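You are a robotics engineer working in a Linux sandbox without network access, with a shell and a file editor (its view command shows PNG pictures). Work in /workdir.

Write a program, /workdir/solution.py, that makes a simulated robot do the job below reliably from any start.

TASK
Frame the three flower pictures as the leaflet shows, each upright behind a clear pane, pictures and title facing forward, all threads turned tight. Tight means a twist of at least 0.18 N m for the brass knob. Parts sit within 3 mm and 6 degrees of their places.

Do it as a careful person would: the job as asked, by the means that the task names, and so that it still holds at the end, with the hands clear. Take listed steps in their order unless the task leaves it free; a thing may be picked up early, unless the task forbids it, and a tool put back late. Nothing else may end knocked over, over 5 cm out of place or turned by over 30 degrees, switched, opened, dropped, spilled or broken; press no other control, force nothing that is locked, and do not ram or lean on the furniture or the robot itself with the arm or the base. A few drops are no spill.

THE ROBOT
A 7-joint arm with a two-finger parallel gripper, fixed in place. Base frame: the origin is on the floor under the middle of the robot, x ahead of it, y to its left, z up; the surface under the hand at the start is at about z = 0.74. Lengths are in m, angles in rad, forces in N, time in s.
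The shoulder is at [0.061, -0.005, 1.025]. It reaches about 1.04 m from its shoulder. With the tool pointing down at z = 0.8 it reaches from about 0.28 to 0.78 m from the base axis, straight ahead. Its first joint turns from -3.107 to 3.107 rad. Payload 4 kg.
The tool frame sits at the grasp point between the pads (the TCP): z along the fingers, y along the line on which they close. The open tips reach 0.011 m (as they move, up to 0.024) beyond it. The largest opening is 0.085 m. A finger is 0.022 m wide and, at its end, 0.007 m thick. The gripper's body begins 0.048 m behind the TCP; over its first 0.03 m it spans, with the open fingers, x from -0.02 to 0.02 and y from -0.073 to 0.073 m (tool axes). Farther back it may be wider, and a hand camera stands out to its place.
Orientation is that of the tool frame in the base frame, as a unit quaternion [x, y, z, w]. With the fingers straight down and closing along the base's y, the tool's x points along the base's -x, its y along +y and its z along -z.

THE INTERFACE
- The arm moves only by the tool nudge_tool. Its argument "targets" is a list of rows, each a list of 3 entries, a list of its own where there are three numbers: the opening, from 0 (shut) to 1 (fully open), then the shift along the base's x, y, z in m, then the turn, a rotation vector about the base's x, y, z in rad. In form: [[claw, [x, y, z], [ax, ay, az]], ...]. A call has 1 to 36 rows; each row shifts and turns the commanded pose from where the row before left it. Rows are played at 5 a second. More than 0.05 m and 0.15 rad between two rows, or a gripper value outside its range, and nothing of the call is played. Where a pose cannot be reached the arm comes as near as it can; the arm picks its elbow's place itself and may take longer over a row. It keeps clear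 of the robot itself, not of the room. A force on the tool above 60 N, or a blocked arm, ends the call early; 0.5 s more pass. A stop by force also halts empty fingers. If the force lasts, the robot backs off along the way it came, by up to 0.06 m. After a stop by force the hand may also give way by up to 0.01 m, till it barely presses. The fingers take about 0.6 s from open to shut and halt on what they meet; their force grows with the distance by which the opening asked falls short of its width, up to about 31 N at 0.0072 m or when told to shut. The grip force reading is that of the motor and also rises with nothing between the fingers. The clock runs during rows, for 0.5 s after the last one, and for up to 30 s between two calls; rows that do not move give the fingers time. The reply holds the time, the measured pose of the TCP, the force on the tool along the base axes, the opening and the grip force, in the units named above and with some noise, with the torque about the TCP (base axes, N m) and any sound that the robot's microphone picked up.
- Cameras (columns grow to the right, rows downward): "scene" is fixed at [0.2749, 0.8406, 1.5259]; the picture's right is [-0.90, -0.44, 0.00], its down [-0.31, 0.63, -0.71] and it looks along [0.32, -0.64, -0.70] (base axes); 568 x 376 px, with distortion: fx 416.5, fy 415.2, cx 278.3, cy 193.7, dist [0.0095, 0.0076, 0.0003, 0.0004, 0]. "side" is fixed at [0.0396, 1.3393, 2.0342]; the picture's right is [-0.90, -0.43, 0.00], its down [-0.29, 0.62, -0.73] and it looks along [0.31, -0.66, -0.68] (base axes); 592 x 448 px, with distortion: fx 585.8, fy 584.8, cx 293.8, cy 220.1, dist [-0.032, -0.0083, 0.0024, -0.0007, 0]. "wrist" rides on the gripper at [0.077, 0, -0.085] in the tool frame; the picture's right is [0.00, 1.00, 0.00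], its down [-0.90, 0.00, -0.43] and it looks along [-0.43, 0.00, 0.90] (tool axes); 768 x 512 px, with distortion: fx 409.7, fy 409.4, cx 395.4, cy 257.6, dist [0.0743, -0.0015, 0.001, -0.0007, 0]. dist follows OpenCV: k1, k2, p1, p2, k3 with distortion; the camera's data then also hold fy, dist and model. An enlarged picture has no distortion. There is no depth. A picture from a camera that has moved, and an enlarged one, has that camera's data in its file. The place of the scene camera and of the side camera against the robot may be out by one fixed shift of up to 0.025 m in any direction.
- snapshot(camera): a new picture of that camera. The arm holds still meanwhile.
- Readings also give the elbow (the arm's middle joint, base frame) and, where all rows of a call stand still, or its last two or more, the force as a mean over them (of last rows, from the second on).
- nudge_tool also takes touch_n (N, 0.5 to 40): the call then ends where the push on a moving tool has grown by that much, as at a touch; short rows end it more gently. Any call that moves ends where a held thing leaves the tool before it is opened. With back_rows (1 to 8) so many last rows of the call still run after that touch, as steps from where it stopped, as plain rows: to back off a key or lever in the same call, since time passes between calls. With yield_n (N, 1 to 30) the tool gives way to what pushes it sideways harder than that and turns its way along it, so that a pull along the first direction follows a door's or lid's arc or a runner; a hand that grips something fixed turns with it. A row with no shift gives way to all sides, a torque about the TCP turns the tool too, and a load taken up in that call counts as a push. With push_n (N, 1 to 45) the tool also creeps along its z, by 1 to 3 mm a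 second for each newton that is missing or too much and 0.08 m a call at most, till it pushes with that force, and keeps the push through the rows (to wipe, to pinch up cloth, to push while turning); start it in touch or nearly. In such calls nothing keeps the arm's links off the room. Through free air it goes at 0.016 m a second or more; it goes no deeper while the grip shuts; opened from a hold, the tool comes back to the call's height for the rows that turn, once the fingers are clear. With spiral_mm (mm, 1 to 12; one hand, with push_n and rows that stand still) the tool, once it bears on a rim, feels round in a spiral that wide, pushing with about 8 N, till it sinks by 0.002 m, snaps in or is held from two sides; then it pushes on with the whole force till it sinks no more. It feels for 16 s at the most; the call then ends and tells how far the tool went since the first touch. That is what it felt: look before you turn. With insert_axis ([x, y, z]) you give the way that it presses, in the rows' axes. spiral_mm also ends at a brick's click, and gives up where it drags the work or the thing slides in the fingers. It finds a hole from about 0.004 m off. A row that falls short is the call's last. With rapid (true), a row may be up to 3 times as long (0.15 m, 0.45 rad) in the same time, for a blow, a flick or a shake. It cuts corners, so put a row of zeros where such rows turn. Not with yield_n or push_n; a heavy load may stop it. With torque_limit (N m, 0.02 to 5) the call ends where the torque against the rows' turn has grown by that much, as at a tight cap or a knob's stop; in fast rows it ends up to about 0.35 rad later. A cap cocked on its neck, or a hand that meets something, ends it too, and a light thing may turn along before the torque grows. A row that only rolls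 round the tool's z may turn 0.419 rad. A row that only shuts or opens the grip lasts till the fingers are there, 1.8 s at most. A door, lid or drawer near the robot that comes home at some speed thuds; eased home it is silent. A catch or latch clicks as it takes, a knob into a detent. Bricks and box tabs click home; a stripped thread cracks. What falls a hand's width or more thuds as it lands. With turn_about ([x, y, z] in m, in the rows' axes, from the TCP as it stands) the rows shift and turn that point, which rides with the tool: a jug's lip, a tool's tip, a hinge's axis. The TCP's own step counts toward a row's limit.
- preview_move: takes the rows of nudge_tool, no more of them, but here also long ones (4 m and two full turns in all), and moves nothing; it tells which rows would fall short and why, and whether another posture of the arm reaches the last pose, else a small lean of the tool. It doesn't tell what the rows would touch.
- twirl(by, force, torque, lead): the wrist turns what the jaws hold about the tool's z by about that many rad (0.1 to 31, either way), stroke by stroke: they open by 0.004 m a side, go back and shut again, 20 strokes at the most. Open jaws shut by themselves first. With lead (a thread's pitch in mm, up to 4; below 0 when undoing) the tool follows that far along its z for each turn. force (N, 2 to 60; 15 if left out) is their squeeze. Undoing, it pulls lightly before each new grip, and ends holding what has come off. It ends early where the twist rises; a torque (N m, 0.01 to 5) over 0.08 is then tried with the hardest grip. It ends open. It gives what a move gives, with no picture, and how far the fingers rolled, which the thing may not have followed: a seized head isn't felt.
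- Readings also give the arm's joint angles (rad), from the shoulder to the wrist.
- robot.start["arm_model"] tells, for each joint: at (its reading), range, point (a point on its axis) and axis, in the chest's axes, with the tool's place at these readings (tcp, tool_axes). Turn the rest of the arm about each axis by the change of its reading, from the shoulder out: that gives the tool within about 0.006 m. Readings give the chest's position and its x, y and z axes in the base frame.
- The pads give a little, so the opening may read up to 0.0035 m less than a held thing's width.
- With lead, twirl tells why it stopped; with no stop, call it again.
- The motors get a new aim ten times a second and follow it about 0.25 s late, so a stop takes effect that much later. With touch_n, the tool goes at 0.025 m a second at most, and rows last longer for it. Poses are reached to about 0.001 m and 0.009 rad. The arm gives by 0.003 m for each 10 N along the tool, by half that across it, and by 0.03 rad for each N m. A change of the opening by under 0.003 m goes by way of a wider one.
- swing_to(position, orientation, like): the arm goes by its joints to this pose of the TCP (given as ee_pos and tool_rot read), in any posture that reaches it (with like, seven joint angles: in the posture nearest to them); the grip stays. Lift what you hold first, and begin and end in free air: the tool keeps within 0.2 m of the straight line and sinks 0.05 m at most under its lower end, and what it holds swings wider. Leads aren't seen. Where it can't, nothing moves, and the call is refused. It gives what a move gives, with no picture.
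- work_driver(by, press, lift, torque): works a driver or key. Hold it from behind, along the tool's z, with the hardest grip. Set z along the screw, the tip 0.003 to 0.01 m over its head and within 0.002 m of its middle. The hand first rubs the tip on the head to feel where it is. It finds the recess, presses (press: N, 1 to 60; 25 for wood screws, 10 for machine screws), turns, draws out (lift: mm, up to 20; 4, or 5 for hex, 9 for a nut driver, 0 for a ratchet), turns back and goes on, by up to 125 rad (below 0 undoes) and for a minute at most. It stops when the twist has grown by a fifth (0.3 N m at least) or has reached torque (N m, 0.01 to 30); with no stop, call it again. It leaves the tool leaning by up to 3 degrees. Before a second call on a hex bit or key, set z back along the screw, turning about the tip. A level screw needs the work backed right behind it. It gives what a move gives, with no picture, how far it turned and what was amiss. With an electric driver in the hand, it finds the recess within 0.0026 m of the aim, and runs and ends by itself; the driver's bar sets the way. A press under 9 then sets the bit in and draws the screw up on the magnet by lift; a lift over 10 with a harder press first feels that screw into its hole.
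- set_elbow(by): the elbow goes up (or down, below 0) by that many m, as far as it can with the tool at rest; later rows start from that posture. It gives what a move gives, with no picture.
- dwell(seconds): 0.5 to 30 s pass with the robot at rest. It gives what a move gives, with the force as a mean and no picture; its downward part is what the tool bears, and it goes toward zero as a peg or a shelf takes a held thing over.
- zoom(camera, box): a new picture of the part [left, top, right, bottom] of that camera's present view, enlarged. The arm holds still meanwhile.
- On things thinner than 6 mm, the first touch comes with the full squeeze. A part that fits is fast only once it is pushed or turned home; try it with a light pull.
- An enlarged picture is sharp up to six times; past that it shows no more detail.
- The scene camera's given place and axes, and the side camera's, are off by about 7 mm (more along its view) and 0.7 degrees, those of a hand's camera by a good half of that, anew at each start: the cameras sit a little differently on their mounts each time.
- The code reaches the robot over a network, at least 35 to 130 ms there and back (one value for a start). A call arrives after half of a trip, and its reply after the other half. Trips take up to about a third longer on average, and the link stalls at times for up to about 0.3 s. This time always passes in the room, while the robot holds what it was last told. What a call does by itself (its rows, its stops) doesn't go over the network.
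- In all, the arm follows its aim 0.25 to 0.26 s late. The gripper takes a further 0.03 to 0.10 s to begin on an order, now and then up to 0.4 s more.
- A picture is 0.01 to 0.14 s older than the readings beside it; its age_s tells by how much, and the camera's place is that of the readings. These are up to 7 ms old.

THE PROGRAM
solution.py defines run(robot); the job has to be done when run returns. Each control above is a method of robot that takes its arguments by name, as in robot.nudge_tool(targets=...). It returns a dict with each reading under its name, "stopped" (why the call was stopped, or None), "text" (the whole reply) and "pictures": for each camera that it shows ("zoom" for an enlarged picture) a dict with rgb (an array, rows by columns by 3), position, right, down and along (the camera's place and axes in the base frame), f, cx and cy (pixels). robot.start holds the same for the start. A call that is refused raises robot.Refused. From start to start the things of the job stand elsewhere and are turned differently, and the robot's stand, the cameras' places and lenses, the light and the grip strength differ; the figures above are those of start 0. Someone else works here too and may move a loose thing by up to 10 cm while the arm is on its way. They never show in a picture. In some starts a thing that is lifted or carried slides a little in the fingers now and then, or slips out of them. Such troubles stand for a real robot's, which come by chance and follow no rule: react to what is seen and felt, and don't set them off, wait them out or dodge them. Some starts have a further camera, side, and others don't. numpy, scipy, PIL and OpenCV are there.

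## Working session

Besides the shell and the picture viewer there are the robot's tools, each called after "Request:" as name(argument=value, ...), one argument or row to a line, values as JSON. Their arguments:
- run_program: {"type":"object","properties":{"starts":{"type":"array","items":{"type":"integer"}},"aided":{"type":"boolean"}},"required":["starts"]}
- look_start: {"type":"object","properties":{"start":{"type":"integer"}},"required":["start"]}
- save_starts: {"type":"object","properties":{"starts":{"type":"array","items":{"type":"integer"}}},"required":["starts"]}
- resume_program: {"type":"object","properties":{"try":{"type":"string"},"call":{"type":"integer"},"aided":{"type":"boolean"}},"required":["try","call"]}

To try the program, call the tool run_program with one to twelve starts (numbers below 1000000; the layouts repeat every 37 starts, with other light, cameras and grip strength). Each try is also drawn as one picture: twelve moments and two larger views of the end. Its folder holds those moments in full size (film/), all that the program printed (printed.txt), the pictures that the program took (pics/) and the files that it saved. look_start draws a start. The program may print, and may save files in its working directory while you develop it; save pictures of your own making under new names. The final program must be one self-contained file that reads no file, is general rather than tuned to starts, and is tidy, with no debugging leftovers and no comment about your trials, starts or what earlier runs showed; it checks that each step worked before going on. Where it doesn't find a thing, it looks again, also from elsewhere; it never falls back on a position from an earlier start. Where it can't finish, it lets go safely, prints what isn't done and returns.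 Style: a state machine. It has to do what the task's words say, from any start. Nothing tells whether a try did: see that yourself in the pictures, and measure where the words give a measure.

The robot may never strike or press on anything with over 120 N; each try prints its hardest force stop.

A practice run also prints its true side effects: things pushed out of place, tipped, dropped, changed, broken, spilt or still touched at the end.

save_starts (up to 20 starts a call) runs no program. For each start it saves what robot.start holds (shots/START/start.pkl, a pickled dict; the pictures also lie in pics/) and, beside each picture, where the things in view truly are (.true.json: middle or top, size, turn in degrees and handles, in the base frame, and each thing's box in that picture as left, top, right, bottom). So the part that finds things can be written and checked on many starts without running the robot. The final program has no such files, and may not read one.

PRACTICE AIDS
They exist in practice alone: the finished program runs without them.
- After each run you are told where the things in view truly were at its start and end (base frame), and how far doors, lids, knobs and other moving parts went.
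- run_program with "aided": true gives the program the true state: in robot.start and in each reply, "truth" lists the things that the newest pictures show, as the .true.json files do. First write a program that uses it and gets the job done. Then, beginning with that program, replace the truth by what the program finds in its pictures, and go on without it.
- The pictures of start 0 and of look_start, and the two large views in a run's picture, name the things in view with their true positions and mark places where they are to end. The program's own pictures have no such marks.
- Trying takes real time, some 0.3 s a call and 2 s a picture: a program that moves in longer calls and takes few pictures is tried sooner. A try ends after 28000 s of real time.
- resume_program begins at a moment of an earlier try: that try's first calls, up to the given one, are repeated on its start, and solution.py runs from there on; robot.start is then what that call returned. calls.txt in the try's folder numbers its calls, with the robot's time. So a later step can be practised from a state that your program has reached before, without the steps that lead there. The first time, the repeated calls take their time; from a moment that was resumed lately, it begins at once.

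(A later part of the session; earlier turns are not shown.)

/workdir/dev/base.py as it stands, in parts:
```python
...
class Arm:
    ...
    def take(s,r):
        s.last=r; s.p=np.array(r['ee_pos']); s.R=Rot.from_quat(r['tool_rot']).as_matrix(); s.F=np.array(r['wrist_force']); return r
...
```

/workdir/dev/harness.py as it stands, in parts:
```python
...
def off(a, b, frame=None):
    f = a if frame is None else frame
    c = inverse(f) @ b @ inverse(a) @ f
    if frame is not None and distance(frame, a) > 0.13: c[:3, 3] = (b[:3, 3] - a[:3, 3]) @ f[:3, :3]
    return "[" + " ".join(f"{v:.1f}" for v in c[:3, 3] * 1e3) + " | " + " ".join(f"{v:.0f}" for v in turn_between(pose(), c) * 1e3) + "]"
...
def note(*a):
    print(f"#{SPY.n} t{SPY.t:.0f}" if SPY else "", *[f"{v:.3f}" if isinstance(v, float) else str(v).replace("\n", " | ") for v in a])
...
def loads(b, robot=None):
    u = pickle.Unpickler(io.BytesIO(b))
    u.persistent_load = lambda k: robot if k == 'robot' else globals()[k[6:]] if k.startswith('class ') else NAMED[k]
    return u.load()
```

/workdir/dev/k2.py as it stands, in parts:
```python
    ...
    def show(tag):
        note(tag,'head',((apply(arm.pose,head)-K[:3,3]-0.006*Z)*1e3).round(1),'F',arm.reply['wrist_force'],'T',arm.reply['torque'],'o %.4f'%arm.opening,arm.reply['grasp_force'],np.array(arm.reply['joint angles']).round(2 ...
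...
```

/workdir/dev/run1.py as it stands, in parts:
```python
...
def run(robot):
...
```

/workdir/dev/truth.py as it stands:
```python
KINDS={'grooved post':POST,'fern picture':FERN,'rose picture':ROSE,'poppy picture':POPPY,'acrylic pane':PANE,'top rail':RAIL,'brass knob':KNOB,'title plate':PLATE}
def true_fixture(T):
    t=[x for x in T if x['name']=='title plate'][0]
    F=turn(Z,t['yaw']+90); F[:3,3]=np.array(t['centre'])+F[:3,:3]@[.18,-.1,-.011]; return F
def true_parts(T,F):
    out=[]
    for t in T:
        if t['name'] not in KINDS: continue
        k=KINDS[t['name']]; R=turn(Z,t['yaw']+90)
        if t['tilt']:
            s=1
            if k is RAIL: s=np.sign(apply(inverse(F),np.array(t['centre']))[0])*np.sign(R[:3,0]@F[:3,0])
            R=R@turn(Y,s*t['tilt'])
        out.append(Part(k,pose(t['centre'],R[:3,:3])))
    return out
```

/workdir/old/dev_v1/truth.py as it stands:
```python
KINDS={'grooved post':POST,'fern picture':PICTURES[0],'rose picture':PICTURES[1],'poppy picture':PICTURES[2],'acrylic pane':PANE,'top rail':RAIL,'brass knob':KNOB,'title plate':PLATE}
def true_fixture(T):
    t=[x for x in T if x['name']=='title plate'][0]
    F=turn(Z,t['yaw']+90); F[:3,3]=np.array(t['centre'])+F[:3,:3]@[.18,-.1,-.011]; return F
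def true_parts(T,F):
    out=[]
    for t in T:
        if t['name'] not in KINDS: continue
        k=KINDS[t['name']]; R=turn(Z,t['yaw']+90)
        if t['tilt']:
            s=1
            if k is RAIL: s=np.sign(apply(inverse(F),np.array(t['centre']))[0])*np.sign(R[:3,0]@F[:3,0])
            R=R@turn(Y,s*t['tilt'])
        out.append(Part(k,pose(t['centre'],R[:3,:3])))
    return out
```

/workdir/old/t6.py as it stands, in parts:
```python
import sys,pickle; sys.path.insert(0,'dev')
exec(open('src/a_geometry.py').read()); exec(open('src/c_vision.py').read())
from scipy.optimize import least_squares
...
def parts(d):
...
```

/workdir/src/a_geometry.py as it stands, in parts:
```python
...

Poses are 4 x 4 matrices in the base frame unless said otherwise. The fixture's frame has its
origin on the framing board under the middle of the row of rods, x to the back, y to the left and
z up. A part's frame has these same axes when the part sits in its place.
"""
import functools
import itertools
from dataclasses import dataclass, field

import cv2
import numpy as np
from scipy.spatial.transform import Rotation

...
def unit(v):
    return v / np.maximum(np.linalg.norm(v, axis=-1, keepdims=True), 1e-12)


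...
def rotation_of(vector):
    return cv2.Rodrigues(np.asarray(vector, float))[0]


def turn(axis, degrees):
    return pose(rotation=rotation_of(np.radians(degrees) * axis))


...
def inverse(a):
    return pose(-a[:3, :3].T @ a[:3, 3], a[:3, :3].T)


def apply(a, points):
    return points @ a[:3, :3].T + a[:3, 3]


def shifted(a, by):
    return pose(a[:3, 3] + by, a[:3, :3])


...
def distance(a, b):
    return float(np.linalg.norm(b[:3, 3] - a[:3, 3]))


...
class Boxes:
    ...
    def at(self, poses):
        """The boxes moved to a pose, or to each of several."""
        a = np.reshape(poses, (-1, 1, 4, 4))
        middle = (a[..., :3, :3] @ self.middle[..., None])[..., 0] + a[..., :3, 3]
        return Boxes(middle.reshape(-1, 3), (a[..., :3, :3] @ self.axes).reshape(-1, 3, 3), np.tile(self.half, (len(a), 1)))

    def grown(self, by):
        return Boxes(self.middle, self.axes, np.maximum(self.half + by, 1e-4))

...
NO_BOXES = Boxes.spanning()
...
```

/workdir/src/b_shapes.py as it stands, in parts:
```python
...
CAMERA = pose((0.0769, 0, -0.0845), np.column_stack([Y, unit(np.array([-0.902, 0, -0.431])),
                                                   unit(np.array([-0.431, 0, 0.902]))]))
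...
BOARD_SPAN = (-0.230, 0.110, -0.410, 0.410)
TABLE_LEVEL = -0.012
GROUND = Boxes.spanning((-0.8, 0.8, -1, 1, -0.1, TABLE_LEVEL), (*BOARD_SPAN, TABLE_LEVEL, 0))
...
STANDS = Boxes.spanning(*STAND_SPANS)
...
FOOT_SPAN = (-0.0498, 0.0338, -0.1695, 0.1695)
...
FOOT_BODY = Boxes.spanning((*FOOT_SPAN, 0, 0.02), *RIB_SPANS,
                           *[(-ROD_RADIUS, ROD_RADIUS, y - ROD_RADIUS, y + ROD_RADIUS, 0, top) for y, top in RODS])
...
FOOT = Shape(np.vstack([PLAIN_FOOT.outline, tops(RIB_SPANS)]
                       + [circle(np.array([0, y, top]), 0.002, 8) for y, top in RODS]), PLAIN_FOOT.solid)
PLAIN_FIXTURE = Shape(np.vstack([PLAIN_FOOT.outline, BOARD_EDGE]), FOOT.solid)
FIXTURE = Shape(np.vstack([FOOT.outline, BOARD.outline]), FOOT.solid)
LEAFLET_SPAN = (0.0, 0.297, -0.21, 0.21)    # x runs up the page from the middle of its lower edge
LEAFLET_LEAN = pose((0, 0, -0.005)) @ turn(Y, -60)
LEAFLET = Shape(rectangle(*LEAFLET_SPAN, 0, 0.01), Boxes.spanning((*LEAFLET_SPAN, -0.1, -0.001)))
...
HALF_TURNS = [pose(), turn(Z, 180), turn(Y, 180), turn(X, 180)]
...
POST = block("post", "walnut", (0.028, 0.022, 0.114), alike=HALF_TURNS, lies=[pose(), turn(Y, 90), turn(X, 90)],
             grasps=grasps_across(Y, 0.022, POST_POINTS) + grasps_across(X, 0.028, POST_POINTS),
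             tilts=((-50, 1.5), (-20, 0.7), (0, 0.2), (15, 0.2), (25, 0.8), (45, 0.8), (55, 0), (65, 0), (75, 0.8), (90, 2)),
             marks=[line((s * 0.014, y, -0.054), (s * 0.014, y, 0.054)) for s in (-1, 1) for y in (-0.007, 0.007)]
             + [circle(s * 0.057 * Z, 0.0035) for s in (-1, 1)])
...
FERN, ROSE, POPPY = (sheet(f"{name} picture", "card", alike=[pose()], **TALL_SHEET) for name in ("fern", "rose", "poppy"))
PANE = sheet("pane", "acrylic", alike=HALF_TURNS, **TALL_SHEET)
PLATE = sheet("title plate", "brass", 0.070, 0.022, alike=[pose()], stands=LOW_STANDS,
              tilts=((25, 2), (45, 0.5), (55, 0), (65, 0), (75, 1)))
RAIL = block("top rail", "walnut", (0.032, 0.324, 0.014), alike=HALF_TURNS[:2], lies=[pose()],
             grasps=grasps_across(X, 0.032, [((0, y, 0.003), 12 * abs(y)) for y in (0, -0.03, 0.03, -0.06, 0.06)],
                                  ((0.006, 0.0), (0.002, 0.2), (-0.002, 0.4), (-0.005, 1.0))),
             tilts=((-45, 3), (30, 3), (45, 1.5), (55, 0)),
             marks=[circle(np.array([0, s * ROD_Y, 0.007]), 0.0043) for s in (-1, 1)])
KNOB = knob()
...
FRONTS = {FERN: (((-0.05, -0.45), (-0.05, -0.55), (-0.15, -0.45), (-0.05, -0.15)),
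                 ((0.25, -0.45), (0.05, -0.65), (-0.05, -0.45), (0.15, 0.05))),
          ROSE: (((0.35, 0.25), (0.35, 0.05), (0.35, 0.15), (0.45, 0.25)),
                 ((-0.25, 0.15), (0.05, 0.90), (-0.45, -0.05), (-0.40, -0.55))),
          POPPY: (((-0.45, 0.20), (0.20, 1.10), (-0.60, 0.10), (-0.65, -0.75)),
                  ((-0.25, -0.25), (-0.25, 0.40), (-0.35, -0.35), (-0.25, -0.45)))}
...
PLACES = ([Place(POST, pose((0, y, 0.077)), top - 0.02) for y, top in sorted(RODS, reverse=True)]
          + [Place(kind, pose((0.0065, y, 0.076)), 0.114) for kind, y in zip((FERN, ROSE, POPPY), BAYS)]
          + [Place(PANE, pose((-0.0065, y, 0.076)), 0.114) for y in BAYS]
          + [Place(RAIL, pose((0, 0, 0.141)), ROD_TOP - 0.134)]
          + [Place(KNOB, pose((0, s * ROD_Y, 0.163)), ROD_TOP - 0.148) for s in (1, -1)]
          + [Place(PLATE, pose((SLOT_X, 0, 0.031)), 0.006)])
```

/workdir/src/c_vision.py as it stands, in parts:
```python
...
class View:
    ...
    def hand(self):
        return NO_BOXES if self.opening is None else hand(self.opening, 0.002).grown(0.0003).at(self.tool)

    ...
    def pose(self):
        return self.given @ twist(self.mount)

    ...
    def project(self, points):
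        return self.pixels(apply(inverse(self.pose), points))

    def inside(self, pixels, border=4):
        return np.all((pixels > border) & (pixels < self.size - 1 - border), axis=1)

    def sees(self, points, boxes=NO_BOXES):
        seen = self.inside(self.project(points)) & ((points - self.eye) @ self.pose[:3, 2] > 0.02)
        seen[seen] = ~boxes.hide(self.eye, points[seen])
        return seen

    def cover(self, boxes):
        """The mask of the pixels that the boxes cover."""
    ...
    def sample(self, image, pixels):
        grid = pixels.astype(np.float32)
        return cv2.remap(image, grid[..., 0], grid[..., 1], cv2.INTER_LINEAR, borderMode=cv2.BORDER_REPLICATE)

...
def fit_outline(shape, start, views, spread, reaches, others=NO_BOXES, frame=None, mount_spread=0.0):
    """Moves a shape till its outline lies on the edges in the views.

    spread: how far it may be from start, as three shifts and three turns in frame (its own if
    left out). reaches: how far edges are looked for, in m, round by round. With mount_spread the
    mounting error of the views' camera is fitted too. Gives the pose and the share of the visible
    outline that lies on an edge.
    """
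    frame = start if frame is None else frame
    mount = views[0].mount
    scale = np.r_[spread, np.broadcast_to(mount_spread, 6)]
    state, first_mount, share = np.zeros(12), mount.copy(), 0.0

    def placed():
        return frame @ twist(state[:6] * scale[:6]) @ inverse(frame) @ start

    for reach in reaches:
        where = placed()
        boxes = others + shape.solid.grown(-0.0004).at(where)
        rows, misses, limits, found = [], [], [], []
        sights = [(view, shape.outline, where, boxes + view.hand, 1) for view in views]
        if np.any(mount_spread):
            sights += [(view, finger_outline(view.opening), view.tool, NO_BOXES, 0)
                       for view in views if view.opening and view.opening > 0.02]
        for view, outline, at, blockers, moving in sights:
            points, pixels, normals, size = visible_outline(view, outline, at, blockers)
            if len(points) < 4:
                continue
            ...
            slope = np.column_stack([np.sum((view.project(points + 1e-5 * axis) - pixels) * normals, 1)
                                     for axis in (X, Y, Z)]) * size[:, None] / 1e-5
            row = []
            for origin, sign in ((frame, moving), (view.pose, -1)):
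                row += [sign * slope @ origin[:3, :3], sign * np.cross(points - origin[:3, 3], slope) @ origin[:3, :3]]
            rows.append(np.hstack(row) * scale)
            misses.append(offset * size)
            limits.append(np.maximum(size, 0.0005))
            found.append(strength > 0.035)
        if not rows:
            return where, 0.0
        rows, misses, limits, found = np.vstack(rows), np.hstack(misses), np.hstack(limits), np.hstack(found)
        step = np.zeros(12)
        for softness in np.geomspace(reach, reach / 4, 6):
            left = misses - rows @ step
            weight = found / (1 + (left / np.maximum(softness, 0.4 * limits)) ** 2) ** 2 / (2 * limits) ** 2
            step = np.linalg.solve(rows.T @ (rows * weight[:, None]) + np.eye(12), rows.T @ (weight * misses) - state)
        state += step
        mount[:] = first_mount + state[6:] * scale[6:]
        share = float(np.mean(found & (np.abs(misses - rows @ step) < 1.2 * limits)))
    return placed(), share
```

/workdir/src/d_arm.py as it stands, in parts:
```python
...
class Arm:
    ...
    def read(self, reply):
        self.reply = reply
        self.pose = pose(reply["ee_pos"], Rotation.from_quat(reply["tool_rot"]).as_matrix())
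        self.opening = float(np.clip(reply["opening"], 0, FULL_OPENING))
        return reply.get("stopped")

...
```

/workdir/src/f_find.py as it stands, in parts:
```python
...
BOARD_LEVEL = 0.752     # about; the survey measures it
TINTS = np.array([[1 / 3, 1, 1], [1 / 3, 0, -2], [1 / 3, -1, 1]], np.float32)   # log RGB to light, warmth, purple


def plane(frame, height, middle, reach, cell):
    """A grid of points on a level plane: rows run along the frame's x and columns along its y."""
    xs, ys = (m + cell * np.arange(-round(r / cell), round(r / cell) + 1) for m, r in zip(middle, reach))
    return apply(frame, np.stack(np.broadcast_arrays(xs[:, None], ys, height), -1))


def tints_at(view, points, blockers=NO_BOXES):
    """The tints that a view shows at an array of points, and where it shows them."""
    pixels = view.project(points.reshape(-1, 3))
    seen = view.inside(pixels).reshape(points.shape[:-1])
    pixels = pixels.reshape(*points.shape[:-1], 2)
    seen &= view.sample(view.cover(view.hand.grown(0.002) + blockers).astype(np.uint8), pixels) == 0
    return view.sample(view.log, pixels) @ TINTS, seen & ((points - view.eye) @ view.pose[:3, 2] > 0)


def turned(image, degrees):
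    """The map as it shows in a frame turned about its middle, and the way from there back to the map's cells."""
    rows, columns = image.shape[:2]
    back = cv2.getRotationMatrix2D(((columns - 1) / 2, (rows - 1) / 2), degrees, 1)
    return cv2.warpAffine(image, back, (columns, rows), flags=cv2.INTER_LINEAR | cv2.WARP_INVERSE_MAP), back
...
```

```bash
cd /workdir && python - <<'E'
import re
s=open('src/a_geometry.py').read()
s=s.replace('''Poses are 4 x 4 matrices in the base frame unless said otherwise. The fixture's frame has its
origin on the framing board under the middle of the row of rods, x to the back, y to the left and
z up. A part's frame has these same axes when the part sits in its place.
''','''Poses are 4 x 4 matrices in the base frame unless said otherwise. The foot's frame has its origin
under the middle of its row of rods, x to the back, y to the left and z up. The board's frame is
that of the foot where the foot belongs, and a part's frame has these same axes when the part sits
in its place.
''').replace('''import functools
import itertools
from dataclasses import dataclass, field
''','''import copy
import functools
import itertools
from collections import Counter
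from dataclasses import dataclass, replace
''').replace('from scipy.spatial','from scipy.optimize import linprog\nfrom scipy.spatial')
open('src/a_geometry.py','w').write(s)

s=open('src/c_vision.py').read()
s=s.replace('''    def sees(self, points''','''    def moved_to(self, tool):
        """The wrist camera's view from another pose of the tool, for telling what it would show."""
        view = copy.copy(self)
        view.given = tool @ CAMERA
        return view

    def sees(self, points''')
s=s.replace('''Gives the pose and the share of the visible
    outline that lies on an edge.''','''Gives the pose and the share of the visible
    outline that lies on an edge, for that one of the shape's axes along which it is least.''')
s=s.replace("rows, misses, limits, found = [], [], [], []","rows, misses, limits, found, holds = [], [], [], [], []")
s=s.replace('''            found.append(strength > 0.035)
''','''            found.append(strength > 0.035)
            holds.append(moving * (slope @ where[:3, :3]) ** 2)
''')
s=s.replace('''        rows, misses, limits, found = np.vstack(rows), np.hstack(misses), np.hstack(limits), np.hstack(found)
''','''        rows, misses, limits, found, holds = map(np.concatenate, (rows, misses, limits, found, holds))
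''')
s=s.replace('''        share = float(np.mean(found & (np.abs(misses - rows @ step) < 1.2 * limits)))
''','''        on_edge = found & (np.abs(misses - rows @ step) < 1.2 * limits)
        share = float(np.min((on_edge @ holds + 4 * on_edge.mean()) / (holds.sum(0) + 4)))
''')
s=s.rstrip()+'''


TINTS = np.array([[1 / 3, 1, 1], [1 / 3, 0, -2], [1 / 3, -1, 1]], np.float32)   # log RGB to light, warmth, purple


def plane(frame, height, middle, reach, cell):
    """A grid of points on a level plane: rows run along the frame's x and columns along its y."""
    xs, ys = (m + cell * np.arange(-round(r / cell), round(r / cell) + 1) for m, r in zip(middle, reach))
    return apply(frame, np.stack(np.broadcast_arrays(xs[:, None], ys, height), -1))


def tints_at(view, points, blockers=NO_BOXES):
    """The tints that a view shows at a grid of points, and where it shows them."""
    pixels = view.project(points.reshape(-1, 3))
    seen = view.inside(pixels).reshape(points.shape[:-1])
    pixels = pixels.reshape(*points.shape[:-1], 2)
    seen &= view.sample(view.cover(view.hand.grown(0.002) + blockers).astype(np.uint8), pixels) == 0
    return view.sample(view.log, pixels) @ TINTS, seen & ((points - view.eye) @ view.pose[:3, 2] > 0)


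'''
open('src/c_vision.py','w').write(s)
E
git init -q . 2>/dev/null; rm -f src/f_find.py; mv src/e_plan.py src/f_plan.py
cat > src/e_room.py <<'E'
# ---------------------------------------------------------------------------------- finding the board and the leaflet

BOARD_LEVEL = 0.752     # about; the survey measures it
BOARD_MIDDLE = np.array([(BOARD_SPAN[0] + BOARD_SPAN[1]) / 2, 0])


def find_board(views, shoulder):
    """The board's rough pose and how well it matches: a warm board on a cool table, with a dark foot on it."""
    cell = 0.008
    x, y, _ = plane(pose(), 0, BOARD_MIDDLE, (0.195, 0.435), cell).transpose(2, 0, 1)
    pattern = np.zeros((*x.shape, 3), np.float32)
    for (x0, x1, y0, y1), tint in ((BOARD_SPAN, (0.3, 0.66, -0.13)), (FOOT_SPAN, (-0.3, 0.5, 0.2))):
        pattern[(x > x0) & (x < x1) & (y > y0) & (y < y1)] = tint
    points = plane(pose(), BOARD_LEVEL, shoulder[:2] + (0.4, 0), (1.05, 1.05), cell)
    total, count = 0, 0
    for view in views:
        tints, seen = tints_at(view, points)
        total, count = total + tints * seen[..., None], count + seen[..., None]
    image = total / np.maximum(count, 1)
    image = (image - np.median(image[count[..., 0] > 0], axis=0)) * (count > 0)
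    weights = np.array([0.4, 1, 2], np.float32)
    image, size = np.clip(image * weights, -0.7, 0.7).astype(np.float32), np.array(image.shape[1::-1])
    best = (0.0, pose())
    for degrees in range(0, 360, 2):
        back = cv2.getRotationMatrix2D(((size - 1) / 2).tolist(), degrees, 1)
        turned = cv2.warpAffine(image, back, size.tolist(), flags=cv2.INTER_LINEAR | cv2.WARP_INVERSE_MAP)
        _, match, _, corner = cv2.minMaxLoc(cv2.matchTemplate(turned, pattern * weights, cv2.TM_CCOEFF_NORMED))
        column, row = back @ (*(corner + (np.array(x.shape[::-1]) - 1) / 2), 1)
        board = shifted(turn(Z, degrees), points[0, 0] + (row * cell, column * cell, 0)) @ pose((*-BOARD_MIDDLE, 0))
        if match > best[0] and apply(inverse(board), shoulder)[0] < BOARD_SPAN[0]:
            best = (match, board)
    return best


def find_leaflet(views, board):
    """The leaflet's pose in the board's frame and by how much its white margin stands out."""
    x0, x1, y0, y1 = LEAFLET_SPAN
    rims = [np.vstack([np.linspace((a, c, 0), (b, d, 0), 10) for a, b, c, d in (
        (x0 + 0.02, x1 - 0.02, y0 - out, y0 - out), (x0 + 0.02, x1 - 0.02, y1 + out, y1 + out),
        (x0 - out, x0 - out, y0 + 0.02, y1 - 0.02), (x1 + out, x1 + out, y0 + 0.02, y1 - 0.02))])
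        for out in (-0.006, 0.007)]
    shifts = plane(pose(), 0, (BOARD_SPAN[1] + 0.11, 0), (0.12, 0.25), 0.006).reshape(-1, 1, 3)
    best = (-np.inf, pose())
    for degrees in range(-30, 31, 2):
        lean, total, count = turn(Z, degrees) @ LEAFLET_LEAN, 0, 0
        for view in views:
            (inner, seen), (outer, too) = (tints_at(view, apply(board, apply(lean, rim) + shifts)) for rim in rims)
            total, count = total + np.clip(inner - outer, -0.3, 0.3)[..., 0] * (seen & too), count + (seen & too)
        contrast = (total / np.maximum(count, 1)).mean(1)
        if contrast.max() > best[0]:
            best = (contrast.max(), shifted(lean, shifts[contrast.argmax(), 0]))
    return best


# ---------------------------------------------------------------------------------- the table top

SEEN = 0.55             # the share of its outline that must lie on edges for a thing to count as seen
REGION = dict(middle=(-0.05, 0), reach=(0.28, 0.50))    # where on the table parts are looked for


@dataclass(eq=False)
class Part:
    kind: Kind
    pose: np.ndarray
    place: Place = None     # set once the part sits in it

    @property
    def solid(self):
        return self.kind.solid.at(self.pose)


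def extent(kind, where):
    """Half of the part's length along each axis of the frame in which its pose is given."""
    if kind is KNOB and where[2, 2] < 0.7:
        return np.array([0.015, 0.0125, 0.012])
    return np.abs(where[:3, :3]) @ kind.size / 2


def ground_level(xy):
    return np.where(np.all((xy > BOARD_SPAN[::2]) & (xy < BOARD_SPAN[1::2]), axis=-1), 0.0, TABLE_LEVEL)


def rests(kind, lie, spot):
    """How a part may rest about a spot of the board's frame: flat on board or table, or aslant over the board's edge."""
    half = extent(kind, lie)
    sole = plane(spot, 0, (0, 0), half[:2] + 0.002, 0.002).reshape(-1, 3)[:, :2]
    levels, offsets = ground_level(sole), sole - spot[:2, 3]
    poses = [shifted(spot, (level + half[2]) * Z) @ lie for level in np.unique(levels)]
    if len(poses) > 1 and kind is not KNOB:
        height, *slope = linprog([1, *offsets[levels < 0].mean(0)], A_ub=-np.c_[np.ones(len(sole)), offsets],
                                 b_ub=-levels, bounds=(None, None)).x
        if np.hypot(*slope) < 0.8:
            tip = rotation_of(unit(np.array([slope[1], -slope[0], 0])) * np.arctan(np.hypot(*slope)))
            poses.append(pose(spot[:3, 3] + (height + half[2] / tip[2, 2]) * Z, tip @ (spot @ lie)[:3, :3]))
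    return poses


def likeness(stuff, tints):
    """From -1 to 1: how much these tints, taken against the board's, look like the stuff."""
    _, warmth, purple = np.moveaxis(tints, -1, 0)
    amount = (purple + 0.27 * warmth) / 0.15 if stuff == "walnut" else np.minimum(warmth / 0.5, -purple / 0.25)
    return 2 * np.clip(amount, 0, 1) - 1


class Room:
    """What is known of the things on the table."""

    def __init__(self, board, leaflet):
        self.board = self.foot = board
        self.leaflet = leaflet      # in the board's frame
        self.tint = None            # the board's
        self.parts = []
        self.unknown = []           # poses of sheets in stands that have not been told apart yet

    def obstacles(self, without=None):
        things = sum((p.solid for p in self.parts if p is not without), STANDS.at(self.board) + FOOT_BODY.at(self.foot))
        return GROUND.at(self.board) + things.grown(0.001) + LEAFLET.solid.grown(0.012).at(self.board @ self.leaflet)

    def blockers(self, without=None, foot=True):
        """What hides edges."""
        return sum((p.solid for p in self.parts if p is not without and p.kind is not PANE),
                   GROUND[1:].grown(-0.001).at(self.board) + (FOOT.solid.at(self.foot) if foot else NO_BOXES))

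    def masks(self):
        """What hides the ground or could be taken for a part."""
        things = STANDS.at(self.board) + FOOT_BODY.at(self.foot) + LEAFLET.solid.at(self.board @ self.leaflet)
        things = sum((FERN.solid.at(where) for where in self.unknown), things)
        return sum((p.solid for p in self.parts if p.kind is not PANE), things).grown(0.0015)

    def missing(self):
        return Counter(place.kind for place in PLACES) - Counter(part.kind for part in self.parts)

    def target(self, place):
        return self.foot @ place.pose

    def level(self, where):
        """The board's axes at a pose's position."""
        return pose(where[:3, 3], self.board[:3, :3])

    # Measuring the board and the foot.

    def measure(self, views):
        """Fits the board, the foot and the wrist camera's mounting; gives the share seen."""
        where, _ = fit_outline(PLAIN_FIXTURE, self.board, views, [0.01] * 3 + [0.0005, 0.0005, 0.03],
                               [0.014, 0.01, 0.008, 0.006, 0.004, 0.003, 0.002, 0.0015],
                               mount_spread=[0.004] * 3 + [0.005] * 3)
        self.board, share = fit_outline(FIXTURE, where, views, [0.003] * 3 + [0.0005, 0.0005, 0.005],
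                                        [0.0015, 0.001, 0.001], mount_spread=[0.002] * 3 + [0.003] * 3)
        self.foot = self.board
        samples = [tints_at(view, plane(self.board, 0, BOARD_MIDDLE, (0.16, 0.4), 0.01), self.masks()) for view in views]
        self.tint = np.median(np.vstack([tints[seen] for tints, seen in samples]), axis=0)
        return share

    def fit_foot(self, views, reaches):
        return fit_outline(FOOT, self.foot, views, [0.005, 0.005, 0, 0, 0, 0.03], reaches, self.blockers(foot=False))

    def move_foot(self, where):
        for part in self.parts:
            if part.place:
                part.pose = where @ inverse(self.foot) @ part.pose
        self.foot = where

    # Finding parts.

    def take_stock(self, views):
        """Adds the missing parts that the views show."""
        self.find_standing(views)
        for kind in (RAIL, POST, KNOB):
            if kind in self.missing():
                self.find_lying(kind, views)

    def free_stands(self, kind, without=None):
        poses = [self.board @ pose((x, y, kind.size[2] / 2)) for x, y in kind.stands]
        return [where for where in poses if all(distance(where, p.pose) > 0.015 for p in self.parts if p is not without)]

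    def standing(self, kind, views):
        """The poses of the sheets of this size that stand in stands and are not known yet."""
        fits = [fit_outline(kind, where, views, [0.001, 0.002, 0.0003, 0.002, 0.01, 0.01], [0.002, 0.0015, 0.001],
                            self.blockers() + STANDS.grown(-0.001).at(self.board)) for where in self.free_stands(kind)]
        note("standing", kind.name, [round(share, 2) for _, share in fits])
        return [where for where, share in sorted(fits, key=lambda fit: -fit[1]) if share > SEEN]

    def find_standing(self, views):
        """Pictures are told by their fronts; once they are all known, the other sheets of their size are panes."""
        if PLATE in self.missing():
            self.parts += [Part(PLATE, where) for where in self.standing(PLATE, views)]
        self.unknown = self.standing(PANE, views) if self.missing().keys() & {PANE, *FRONTS} else []
        faces = [(where, half_turn, self.face(where @ half_turn, views)) for where in self.unknown for half_turn in HALF_TURNS]
        matches = [(np.mean((face - np.take(FRONTS[kind], (0, 1, 0), axis=2)) ** 2), kind, where, half_turn)
                   for where, half_turn, face in faces if face is not None for kind in FRONTS]
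        note("fronts", [(round(float(m[0]), 3), m[1].name[:4]) for m in sorted(matches, key=lambda match: match[0])[:7]])
        for error, kind, where, half_turn in sorted(matches, key=lambda match: match[0]):
            if error < 0.05 and kind in self.missing() and any(where is other for other in self.unknown):
                self.parts.append(Part(kind, where @ half_turn))
                self.unknown = [other for other in self.unknown if other is not where]
        if not self.missing().keys() & FRONTS.keys():
            self.parts += [Part(PANE, where) for where in self.unknown[:self.missing()[PANE]]]
            self.unknown = []

    def face(self, where, views):
        """The warmth and the purple of a picture's front in 4 x 3 patches, from the view that faces it best."""
        z, y = np.meshgrid(np.linspace(0.054, -0.054, 28), np.linspace(0.038, -0.038, 21), indexing="ij")
        points, best = apply(where, np.stack([0 * y - 0.0015, y, z], -1)), (0.25, None)
        for view in views:
            facing = -where[:3, 0] @ unit(view.eye - where[:3, 3])
            if facing > best[0] and view.sees(points.reshape(-1, 3), view.hand + self.blockers()).mean() > 0.9:
                tints = tints_at(view, points)[0] - self.tint
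                best = (facing, cv2.resize(tints.astype(np.float32), (3, 4), interpolation=cv2.INTER_AREA).transpose(2, 0, 1)[1:])
        return best[1]

    def likely_spots(self, kind, lie, views):
        """Where in the board's frame, and turned how, the views show a patch of the part's stuff and size."""
        cell, half, masks = 0.003, extent(kind, lie), self.masks()
        points, total, count = plane(pose(), half[2], cell=cell, **REGION), 0, 0
        for view in views:
            tints, seen = tints_at(view, apply(self.board, points), masks)
            total, count = total + likeness(kind.stuff, tints - self.tint) * seen, count + seen
        image = (total / np.maximum(count, 1)).astype(np.float32)
        offsets = plane(pose(), 0, (0, 0), [np.hypot(*half[:2]) + 0.016] * 2, cell)
        turns = [turn(Z, degrees) for degrees in np.linspace(0, 180, round(8 + 500 * half[:2].max()), endpoint=False)]
        scores = []
        for yaw in turns:
            beyond = (np.abs(apply(inverse(yaw), offsets)[..., :2]) - half[:2]).max(-1)
            inner, ring = beyond < 0, (beyond > 0.004) & (beyond < 0.014)
            scores.append(cv2.filter2D(image, -1, inner / inner.sum() - 0.5 * ring / ring.sum(),
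                                       borderType=cv2.BORDER_CONSTANT))
        score, yaws = np.max(scores, axis=0), np.argmax(scores, axis=0)
        peaks = np.argwhere((score == cv2.dilate(score, np.ones((11, 11)))) & (score > 0.3))
        return [(score[i, j], shifted(turns[yaws[i, j]], points[i, j] * (1, 1, 0))) for i, j in peaks]

    def find_lying(self, kind, views):
        spots = sorted(((score, lie, spot) for lie in kind.lies for score, spot in self.likely_spots(kind, lie, views)),
                       key=lambda found: -found[0])
        fits = []
        for score, lie, spot in spots[:4 * len(kind.lies) + 4]:
            spins = range(0, 360, 45) if kind is KNOB and lie[2, 2] < 0.7 else [0]
            for start in (rest for degrees in spins for rest in rests(kind, lie, spot @ turn(Z, degrees))):
                fits.append(self.fit_lying(kind, self.board @ start, views))
                note("  cand", kind.name, round(float(score), 2), start[:3, 3], start[2, :3], round(fits[-1][1], 2), off(self.board @ start, fits[-1][0], self.level(self.board @ start))) if LOUD else 0
        for where, share in sorted(fits, key=lambda fit: -fit[1]):
            if share > SEEN and kind in self.missing() and kind.solid.at(where).gap(self.obstacles()[2:-1]) > -0.005:
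                self.parts.append(Part(kind, where))
                note("found", kind.name, round(share, 2), apply(inverse(self.board), where[:3, 3]))

    def fit_lying(self, kind, start, views):
        """Fits a part that rests about so. One that lies flat stays flat."""
        aslant = 0.3 < np.abs(start[:3, :3].T @ self.board[:3, 2]).max() < 0.9999 and kind is not KNOB
        spread = [0.006, 0.006] + ([0.003, 0.1, 0.1] if aslant else [0, 0, 0]) + [0.004 / extent(kind, start).max()]
        return fit_outline(kind, start, views, spread, [0.008, 0.006, 0.004, 0.003, 0.002, 0.001, 0.001],
                           self.blockers(), self.level(start))

    # Places for putting a part down.

    def spots(self, part):
        """Free stands or free places on the board, each with a cost."""
        kind, obstacles, found = part.kind, self.obstacles(part)[2:], []
        if kind.stands:
            return [(where @ half_turn, 0.0) for where in self.free_stands(kind, part) for half_turn in HALF_TURNS[:2]]
        low, high = np.array(BOARD_SPAN[::2]) + 0.008, np.array(BOARD_SPAN[1::2]) - 0.008
        random = np.random.default_rng(0)
        for _ in range(2500):
            rest = turn(Z, 15 * random.integers(24)) @ kind.alike[random.integers(len(kind.alike))]
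            half = extent(kind, rest)
            xy = random.uniform(low, high)
            if (xy - half[:2] > low).all() and (xy + half[:2] < high).all():
                spot = self.board @ shifted(rest, (*xy, half[2]))
                gap = kind.solid.at(spot).gap(obstacles)
                if gap > 0.012:
                    found.append((spot, 15 * (0.03 - gap)))
            if len(found) == 120:
                break
        return found


E
python - <<'E'
exec(open('/workdir/dev/lib.py').read())
import pickle,io
os.chdir('/workdir')
sets=loads(open('dev/sets.pkl','rb').read())
LOUD=0
for k,(G,T,vs) in sets.items():
    print('==',k); t=time.time()
    r=Room(G,pose((.2,0,0))@LEAFLET_LEAN); print(r.measure(vs),r.tint)
    r.take_stock(vs); print('missing',{k.name:n for k,n in r.missing().items()},round(time.time()-t,1))
    tp=true_parts(T,G)
    for p in r.parts:
        q=min((q for q in tp if q.kind is p.kind),key=lambda q:distance(q.pose,p.pose)); print('   ',p.kind.name,((p.pose[:3,3]-q.pose[:3,3])@G[:3,:3]*1e3).round(1),end=';')
    print()
E
```

```text
== 1
0.851152957280307 [ 5.017  0.478 -0.068]
 standing title plate [0.84]
 standing pane [0.68, 0.79, 0.73, 0.58, 0.7, 0.55]
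 fronts [(0.018, 'popp'), (0.254, 'fern'), (0.278, 'popp'), (0.28, 'fern'), (0.329, 'rose'), (0.385, 'rose')]
 found top rail 0.790 [0.104 0.034 0.007]
 found post 0.800 [-0.154 -0.205  0.014]
 found post 0.790 [-0.153 -0.26   0.014]
 found post 0.710 [-0.153 -0.319  0.011]
 found knob 0.770 [-0.146 -0.154  0.015]
 found knob 0.750 [-0.25  -0.295  0.003]
missing {'post': 1, 'fern picture': 1, 'rose picture': 1, 'pane': 3} 38.0
    title plate [ 0.1  0.5 -1.4];    poppy picture [ 0.3 -0.4 -1.4];    top rail [ 0.7  0.9 -1.8];    post [-0.4  1.  -1.5];    post [-0.  -1.1 -1.5];    post [ 0.2 -4.5 -4.5];    knob [-0.2  0.2 -1.5];    knob [ 1.   0.9 -1.5];
== 3
0.9188490095724409 [ 5.047  0.514 -0.142]
 standing title plate [0.94]
 standing pane [0.91, 0.82, 0.79, 0.76, 0.84, 0.25]
 fronts [(0.015, 'popp'), (0.258, 'fern'), (0.276, 'popp'), (0.285, 'fern'), (0.327, 'rose'), (0.388, 'rose')]
 found top rail 0.920 [-0.105  0.     0.007]
 found post 0.900 [-0.152 -0.316  0.014]
 found post 0.860 [-0.153 -0.26   0.014]
 found post 0.810 [-0.153 -0.205  0.014]
 found knob 0.860 [-0.08   0.219  0.015]
missing {'post': 1, 'fern picture': 1, 'rose picture': 1, 'pane': 3, 'knob': 1} 31.7
    title plate [ 0.2  1.  -0.3];    poppy picture [ 0.4  0.5 -0.2];    top rail [-0.3  0.4 -0.3];    post [ 0.6 -0.2 -0.4];    post [ 0.1  0.  -0.4];    post [-0.3  0.2 -0.4];    knob [ 0.2  0.5 -0.2];
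== 5
0.83840025235145 [ 4.784  0.485 -0.103]
 standing title plate [0.79]
 standing pane [0.83, 0.79, 0.82, 0.65, 0.69, 0.64]
 fronts [(0.061, 'fern'), (0.064, 'fern'), (0.092, 'popp'), (0.172, 'fern'), (0.189, 'fern'), (0.196, 'popp'), (0.206, 'popp')]
 found top rail 0.750 [-0.105  0.     0.007]
 found post 0.800 [-0.153 -0.26   0.014]
 found post 0.770 [-0.153 -0.205  0.014]
 found post 0.570 [-0.154 -0.316  0.011]
 found knob 0.710 [-0.198  0.012  0.015]
 found knob 0.680 [-0.015 -0.217  0.015]
missing {'post': 1, 'fern picture': 1, 'rose picture': 1, 'poppy picture': 1, 'pane': 3} 34.0
    title plate [ 0.2  0.8 -0.6];    top rail [-0.2  0.2 -0.6];    post [-0.3 -0.1 -0.7];    post [-0.6  0.  -0.7];    post [-0.8 -0.7 -3.7];    knob [-0.3  0.6 -0.6];    knob [-0.5 -0.1 -0.7];
== 16
0.7952781017922113 [ 4.9   0.44 -0.09]
 standing title plate [0.87]
 standing pane [0.69, 0.77, 0.56, 0.57, 0.65, 0.42]
 fronts [(0.029, 'popp'), (0.25, 'fern'), (0.275, 'fern'), (0.276, 'popp'), (0.34, 'rose'), (0.391, 'rose')]
 found top rail 0.840 [0.12  0.026 0.003]
 found post 0.780 [-0.152 -0.261  0.014]
 found post 0.770 [-0.153 -0.205  0.014]
 found post 0.760 [-0.153 -0.316  0.014]
 found knob 0.660 [-0.175  0.026  0.015]
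 found knob 0.650 [-0.084  0.045  0.015]
missing {'post': 1, 'fern picture': 1, 'rose picture': 1, 'pane': 3} 43.1
    title plate [-0.1  0.5 -1.1];    poppy picture [ 0.1  0.3 -1.1];    top rail [-0.3  0.4 -0.8];    post [ 1.1 -0.4 -1.1];    post [-0.3  0.4 -1.1];    post [ 0.1 -1.  -1.1];    knob [-0.1  0.7 -1.1];    knob [-0.3 -0.1 -1.1];
== 011_start0
0.9055787542536283 [ 4.763  0.555 -0.081]
 standing title plate [0.89]
 standing pane [0.91, 0.82, 0.64, 0.79, 0.87, 0.81]
 fronts [(0.012, 'popp'), (0.06, 'fern'), (0.062, 'fern'), (0.19, 'popp'), (0.196, 'popp'), (0.242, 'rose'), (0.245, 'rose')]
 found top rail 0.910 [-0.105 -0.     0.007]
 found post 0.830 [-0.153 -0.315  0.014]
 found post 0.750 [-0.153 -0.26   0.014]
 found post 0.750 [-0.153 -0.205  0.014]
 found knob 0.820 [-0.241 -0.088  0.003]
 found knob 0.800 [ 0.119 -0.145  0.003]
missing {'post': 1, 'fern picture': 1, 'rose picture': 1, 'pane': 3} 34.1
    title plate [ 0.2 -0.1 -0.6];    poppy picture [ 0.3  0.9 -0.6];    top rail [-0.2 -0.3 -0.6];    post [ 0.2 -0.7 -0.5];    post [ 0.2 -0.3 -0.5];    post [-0.2 -0.4 -0.5];    knob [ 0.8 -0.4 -0.5];    knob [ 0.1 -0.3 -0.6];
== 012_start5
0.8652290953388863 [ 4.798  0.484 -0.103]
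 standing title plate [0.78]
 standing pane [0.83, 0.77, 0.78, 0.68, 0.8, 0.65]
 fronts [(0.061, 'fern'), (0.064, 'fern'), (0.091, 'popp'), (0.175, 'fern'), (0.191, 'fern'), (0.196, 'popp'), (0.207, 'popp')]
 found top rail 0.730 [-0.105 -0.     0.007]
 found post 0.800 [-0.153 -0.316  0.014]
 found post 0.740 [-0.153 -0.26   0.014]
 found post 0.590 [-0.154 -0.209  0.011]
 found knob 0.760 [-0.015 -0.217  0.015]
 found knob 0.720 [-0.198  0.011  0.015]
missing {'post': 1, 'fern picture': 1, 'rose picture': 1, 'poppy picture': 1, 'pane': 3} 32.2
    title plate [ 0.2 -0.1 -0.9];    top rail [-0.2  0.2 -0.9];    post [-0.2 -0.4 -0.9];    post [-0.1  0.2 -0.9];    post [-0.7 -3.5 -3.9];    knob [-0.3 -0.3 -0.9];    knob [-0.   0.6 -0.9];
```

```bash
cd /workdir && cat > t2.py <<'E'
exec(open('/workdir/dev/lib.py').read())
sets=loads(open('dev/sets.pkl','rb').read())
LOUD=1
import cProfile,pstats
G,T,vs=sets[5]
r=Room(G,pose((.2,0,0))@LEAFLET_LEAN); print(r.measure(vs),r.tint)
cProfile.run('r.take_stock(vs)','/tmp/p'); pstats.Stats('/tmp/p').sort_stats('tottime').print_stats(10)
E
python t2.py 2>&1 | cut -c1-200; ls runs/008_start0/pics | head -40 | tr '\n' ' '
```

```text
0.83840025235145 [ 4.784  0.485 -0.103]
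 standing title plate [0.79]
 standing pane [0.83, 0.79, 0.82, 0.65, 0.69, 0.64]
 fronts [(0.061, 'fern'), (0.064, 'fern'), (0.092, 'popp'), (0.172, 'fern'), (0.189, 'fern'), (0.196, 'popp'), (0.206, 'popp')]
   cand top rail 1.330 [-0.107  0.     0.007] [0. 0. 1.] 0.750 [1.9 0.2 0.0 | 0 -0 -2]
   cand top rail 0.930 [-0.107 -0.12   0.007] [0. 0. 1.] 0.110 [1.5 0.3 0.0 | -0 0 32]
   cand top rail 0.840 [-0.11  -0.165  0.007] [0. 0. 1.] 0.120 [3.9 -1.6 0.0 | -0 0 28]
   cand top rail 0.700 [-0.11  -0.222  0.007] [0. 0. 1.] 0.170 [1.8 3.1 -0.0 | -0 0 10]
   cand top rail 0.550 [ 0.205 -0.054 -0.005] [0. 0. 1.] 0.230 [2.1 1.7 0.0 | -0 0 23]
   cand top rail 0.460 [ 0.199 -0.108 -0.005] [0. 0. 1.] 0.200 [2.3 3.6 0.0 | -0 0 31]
   cand top rail 0.430 [-0.251 -0.21  -0.005] [0. 0. 1.] 0.590 [-6.9 -0.4 0.0 | 0 -0 -11]
   cand top rail 0.430 [-0.251 -0.21   0.007] [0. 0. 1.] 0.240 [-7.3 -0.0 -0.0 | 0 -0 -18]
   cand top rail 0.430 [-0.251 -0.21   0.006] [ 0.    -0.064  0.998] 0.510 [-9.0 -0.5 -1.5 | -27 65 -14]
   cand top rail 0.370 [ 0.196 -0.225 -0.005] [0. 0. 1.] 0.120 [0.2 3.0 0.0 | 0 -0 -12]
 found top rail 0.750 [-0.105  0.     0.007]
   cand post 1.250 [ 0.193 -0.126 -0.001] [0. 1. 0.] 0.140 [-2.5 1.7 0.0 | 0 -0 -11]
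   cand post 1.240 [ 0.163 -0.168  0.045] [0. 0. 1.] 0.090 [8.3 -1.9 0.0 | 0 -0 -4]
   cand post 1.240 [ 0.163 -0.108  0.045] [0. 0. 1.] 0.130 [2.5 2.3 0.0 | 0 -0 -29]
   cand post 1.210 [-0.152 -0.207  0.014] [-1.  0.  0.] 0.770 [-1.5 2.1 0.0 | -0 0 1]
   cand post 1.210 [-0.107 -0.357  0.057] [0. 0. 1.] 0.390 [1.7 -0.2 0.0 | 0 -0 -13]
   cand post 1.180 [ 0.193 -0.123  0.002] [-1.  0.  0.] 0.230 [3.2 0.8 0.0 | 0 -0 -8]
   cand post 1.160 [-0.155 -0.309  0.014] [-1.  0.  0.] 0.460 [3.3 -3.9 0.0 | -0 0 48]
   cand post 1.140 [-0.158 -0.264  0.011] [0. 1. 0.] 0.670 [4.0 0.6 -0.0 | 0 -0 -87]
   cand post 1.140 [-0.152 -0.207  0.011] [0. 1. 0.] 0.470 [-1.5 -0.8 0.0 | -0 0 3]
   cand post 1.120 [-0.182 -0.234  0.057] [0. 0. 1.] 0.140 [5.4 6.3 0.0 | -0 0 22]
   cand post 1.100 [-0.155 -0.312  0.011] [0. 1. 0.] 0.570 [1.4 -3.7 0.0 | 0 -0 -5]
   cand post 1.090 [-0.158 -0.264  0.014] [-1.  0.  0.] 0.800 [4.9 3.9 0.0 | -0 0 1]
   cand post 1.050 [-0.107 -0.273  0.057] [0. 0. 1.] 0.320 [-0.1 0.0 0.0 | 0 -0 -8]
   cand post 1.010 [ 0.178 -0.018  0.045] [0. 0. 1.] 0.240 [-1.3 -1.5 0.0 | -0 0 2]
   cand post 1.010 [-0.176 -0.273  0.057] [0. 0. 1.] 0.350 [-0.3 -6.0 -0.0 | 0 -0 -5]
   cand post 0.950 [-0.107 -0.237  0.057] [0. 0. 1.] 0.170 [2.5 5.4 0.0 | 0 -0 -34]
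 found post 0.800 [-0.153 -0.26   0.014]
 found post 0.770 [-0.153 -0.205  0.014]
 found post 0.570 [-0.154 -0.316  0.011]
   cand knob 1.120 [-0.2    0.012  0.015] [0. 0. 1.] 0.710 [1.8 -0.4 0.0 | 0 -0 -10]
   cand knob 1.120 [-0.014 -0.219  0.015] [0. 0. 1.] 0.680 [-1.3 2.0 0.0 | -0 0 34]
   cand knob 0.970 [-0.014 -0.219  0.012] [-0.951  0.     0.309] 0.320 [0.2 -0.8 -0.0 | 0 -0 -125]
   cand knob 0.970 [-0.014 -0.219  0.012] [-0.951  0.     0.309] 0.250 [-1.3 1.9 0.0 | 0 0 -111]
   cand knob 0.970 [-0.014 -0.219  0.012] [-0.951  0.     0.309] 0.300 [-1.1 0.9 0.0 | 0 0 -45]
   cand knob 0.970 [-0.014 -0.219  0.012] [-0.951  0.     0.309] 0.380 [3.5 -1.4 0.0 | -0 0 113]
   cand knob 0.970 [-0.014 -0.219  0.012] [-0.951  0.     0.309] 0.360 [0.2 -2.0 -0.0 | 0 -0 -34]
   cand knob 0.970 [-0.014 -0.219  0.012] [-0.951  0.     0.309] 0.360 [0.9 0.3 0.0 | 0 -0 -60]
   cand knob 0.970 [-0.014 -0.219  0.012] [-0.951  0.     0.309] 0.290 [-2.4 1.1 0.0 | 0 0 -26]
   cand knob 0.970 [-0.014 -0.219  0.012] [-0.951  0.     0.309] 0.350 [-0.8 -1.9 0.0 | -0 0 128]
   cand knob 0.960 [-0.2    0.012  0.012] [-0.951  0.     0.309] 0.400 [0.3 1.2 0.0 | -0 0 67]
   cand knob 0.960 [-0.2    0.012  0.012] [-0.951  0.     0.309] 0.390 [0.7 3.1 0.0 | -0 0 77]
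   cand knob 0.960 [-0.2    0.012  0.012] [-0.951  0.     0.309] 0.300 [0.7 -3.2 0.0 | -0 0 197]
   cand knob 0.960 [-0.2    0.012  0.012] [-0.951  0.     0.309] 0.410 [1.0 0.6 0.0 | 0 0 -31]
   cand knob 0.960 [-0.2    0.012  0.012] [-0.951  0.     0.309] 0.370 [-0.9 2.8 0.0 | 0 0 41]
   cand knob 0.960 [-0.2    0.012  0.012] [-0.951  0.     0.309] 0.320 [-1.5 1.4 0.0 | -0 0 -7]
   cand knob 0.960 [-0.2    0.012  0.012] [-0.951  0.     0.309] 0.290 [1.4 -0.3 -0.0 | -0 -0 39]
   cand knob 0.960 [-0.2    0.012  0.012] [-0.951  0.     0.309] 0.300 [-1.5 1.9 0.0 | 0 -0 -316]
   cand knob 0.400 [-0.107  0.15   0.012] [-0.951  0.     0.309] 0.240 [2.6 -2.1 0.0 | -0 0 126]
   cand knob 0.400 [-0.107  0.15   0.012] [-0.951  0.     0.309] 0.180 [1.0 -2.2 0.0 | 0 0 17]
   cand knob 0.400 [-0.107  0.15   0.012] [-0.951  0.     0.309] 0.220 [-1.6 -3.3 0.0 | 0 -0 -53]
   cand knob 0.400 [-0.107  0.15   0.012] [-0.951  0.     0.309] 0.100 [-1.2 -3.4 0.0 | 0 -0 -202]
   cand knob 0.400 [-0.107  0.15   0.012] [-0.951  0.     0.309] 0.260 [0.0 -1.7 0.0 | 0 -0 -72]
   cand knob 0.400 [-0.107  0.15   0.012] [-0.951  0.     0.309] 0.240 [1.7 1.5 0.0 | 0 -0 -290]
   cand knob 0.400 [-0.107  0.15   0.012] [-0.951  0.     0.309] 0.190 [-2.3 -3.3 0.0 | 0 -0 -202]
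   cand knob 0.400 [-0.107  0.15   0.012] [-0.951  0.     0.309] 0.300 [1.7 1.3 -0.0 | -0 0 299]
   cand knob 0.390 [-0.104 -0.15   0.012] [-0.951  0.     0.309] 0.260 [0.2 0.8 -0.0 | 0 0 -5]
   cand knob 0.390 [-0.104 -0.15   0.012] [-0.951  0.     0.309] 0.220 [-1.1 -1.1 -0.0 | 0 -0 -273]
   cand knob 0.390 [-0.104 -0.15   0.012] [-0.951  0.     0.309] 0.170 [-0.7 1.8 0.0 | 0 -0 -412]
   cand knob 0.390 [-0.104 -0.15   0.012] [-0.951  0.     0.309] 0.290 [-2.0 -2.8 -0.0 | -0 0 243]
   cand knob 0.390 [-0.104 -0.15   0.012] [-0.951  0.     0.309] 0.290 [-3.7 1.9 0.0 | 0 -0 -138]
   cand knob 0.390 [-0.104 -0.15   0.012] [-0.951  0.     0.309] 0.200 [-3.1 1.0 0.0 | 0 -0 -385]
   cand knob 0.390 [-0.104 -0.15   0.012] [-0.951  0.     0.309] 0.190 [-4.3 3.8 -0.0 | -0 0 51]
   cand knob 0.390 [-0.104 -0.15   0.012] [-0.951  0.     0.309] 0.210 [-2.0 -1.8 -0.0 | 0 -0 -126]
   cand knob 0.390 [-0.113 -0.207  0.012] [-0.951  0.     0.309] 0.490 [2.2 1.5 -0.0 | 0 -0 -29]
   cand knob 0.390 [-0.113 -0.207  0.012] [-0.951  0.     0.309] 0.380 [-2.3 -0.0 -0.0 | -0 -0 -52]
   cand knob 0.390 [-0.113 -0.207  0.012] [-0.951  0.     0.309] 0.380 [-0.0 0.1 -0.0 | 0 0 -39]
   cand knob 0.390 [-0.113 -0.207  0.012] [-0.951  0.     0.309] 0.360 [5.0 1.3 -0.0 | 0 0 -163]
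   cand knob 0.390 [-0.113 -0.207  0.012] [-0.951  0.     0.309] 0.350 [1.0 5.4 -0.0 | -0 0 44]
   cand knob 0.390 [-0.113 -0.207  0.012] [-0.951  0.     0.309] 0.360 [0.9 2.8 0.0 | -0 0 125]
   cand knob 0.390 [-0.113 -0.207  0.012] [-0.951  0.     0.309] 0.120 [1.3 5.6 -0.0 | 0 -0 -67]
   cand knob 0.390 [-0.113 -0.207  0.012] [-0.951  0.     0.309] 0.370 [-2.2 4.3 -0.0 | -0 0 173]
   cand knob 0.380 [-0.179  0.234  0.012] [-0.951  0.     0.309] 0.310 [-0.5 2.2 -0.0 | -0 0 86]
   cand knob 0.380 [-0.179  0.234  0.012] [-0.951  0.     0.309] 0.290 [5.0 0.8 -0.0 | -0 0 108]
   cand knob 0.380 [-0.179  0.234  0.012] [-0.951  0.     0.309] 0.220 [0.3 -2.1 0.0 | 0 -0 -211]
   cand knob 0.380 [-0.179  0.234  0.012] [-0.951  0.     0.309] 0.350 [4.0 -0.4 0.0 | 0 0 -5]
   cand knob 0.380 [-0.179  0.234  0.012] [-0.951  0.     0.309] 0.350 [0.0 1.2 0.0 | 0 -0 -109]
   cand knob 0.380 [-0.179  0.234  0.012] [-0.951  0.     0.309] 0.280 [0.1 -1.2 -0.0 | 0 -0 -49]
   cand knob 0.380 [-0.179  0.234  0.012] [-0.951  0.     0.309] 0.300 [0.1 -1.5 0.0 | 0 -0 -112]
   cand knob 0.380 [-0.179  0.234  0.012] [-0.951  0.     0.309] 0.260 [0.5 1.2 0.0 | 0 -0 -54]
   cand knob 0.380 [-0.113 -0.207  0.015] [0. 0. 1.] 0.230 [1.0 2.1 -0.0 | 0 -0 -2]
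   cand knob 0.360 [-0.107  0.15   0.015] [0. 0. 1.] 0.190 [-4.2 1.6 0.0 | 0 -0 -41]
   cand knob 0.360 [0.199 0.315 0.003] [0. 0. 1.] 0.160 [1.3 1.9 0.0 | 0 -0 -0]
   cand knob 0.360 [0.199 0.318 0.003] [0. 0. 1.] 0.220 [2.0 -0.5 0.0 | 0 -0 -4]
 found knob 0.710 [-0.198  0.012  0.015]
 found knob 0.680 [-0.015 -0.217  0.015]
Mon Dec 21 18:35:52 2026    /tmp/p

         3266485 function calls (3265643 primitive calls) in 22.866 seconds

   Ordered by: internal time
   List reduced from 373 to 10 due to restriction <10>

   ncalls  tottime  percall  cumtime  percall filename:lineno(function)
     3508    2.860    0.001    4.577    0.001 /workdir/src/a_geometry.py:111(hide)
   204098    2.218    0.000    2.218    0.000 {method 'reduce' of 'numpy.ufunc' objects}
    18002    1.511    0.000    2.686    0.000 /workdir/src/c_vision.py:33(pixels)
      206    1.317    0.006    1.317    0.006 {filter2D}
       87    0.752    0.009   15.697    0.180 /workdir/src/c_vision.py:101(fit_outline)
    10670    0.711    0.000    0.711    0.000 {remap}
    42525    0.692    0.000    0.692    0.000 {Rodrigues}
     2118    0.609    0.000    2.103    0.001 /workdir/src/c_vision.py:72(edges_near)


000_scene.json 000_scene.png 000_side.json 000_side.png 000_wrist.json 000_wrist.png 004_wrist.json 004_wrist.png 007_wrist.json 007_wrist.png 011_wrist.json 011_wrist.png 014_wrist.json 014_wrist.png 018_wrist.json 018_wrist.png 022_wrist.json 022_wrist.png 028_wrist.json 028_wrist.png 033_wrist.json 033_wrist.png 042_wrist.json 042_wrist.png 047_wrist.json 047_wrist.png 053_wrist.json 053_wrist.png 060_wrist.json 060_wrist.png 070_wrist.json 070_wrist.png 074_wrist.json 074_wrist.png 080_wrist.json 080_wrist.png 085_wrist.json 085_wrist.png 094_wrist.json 094_wrist.png 
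```

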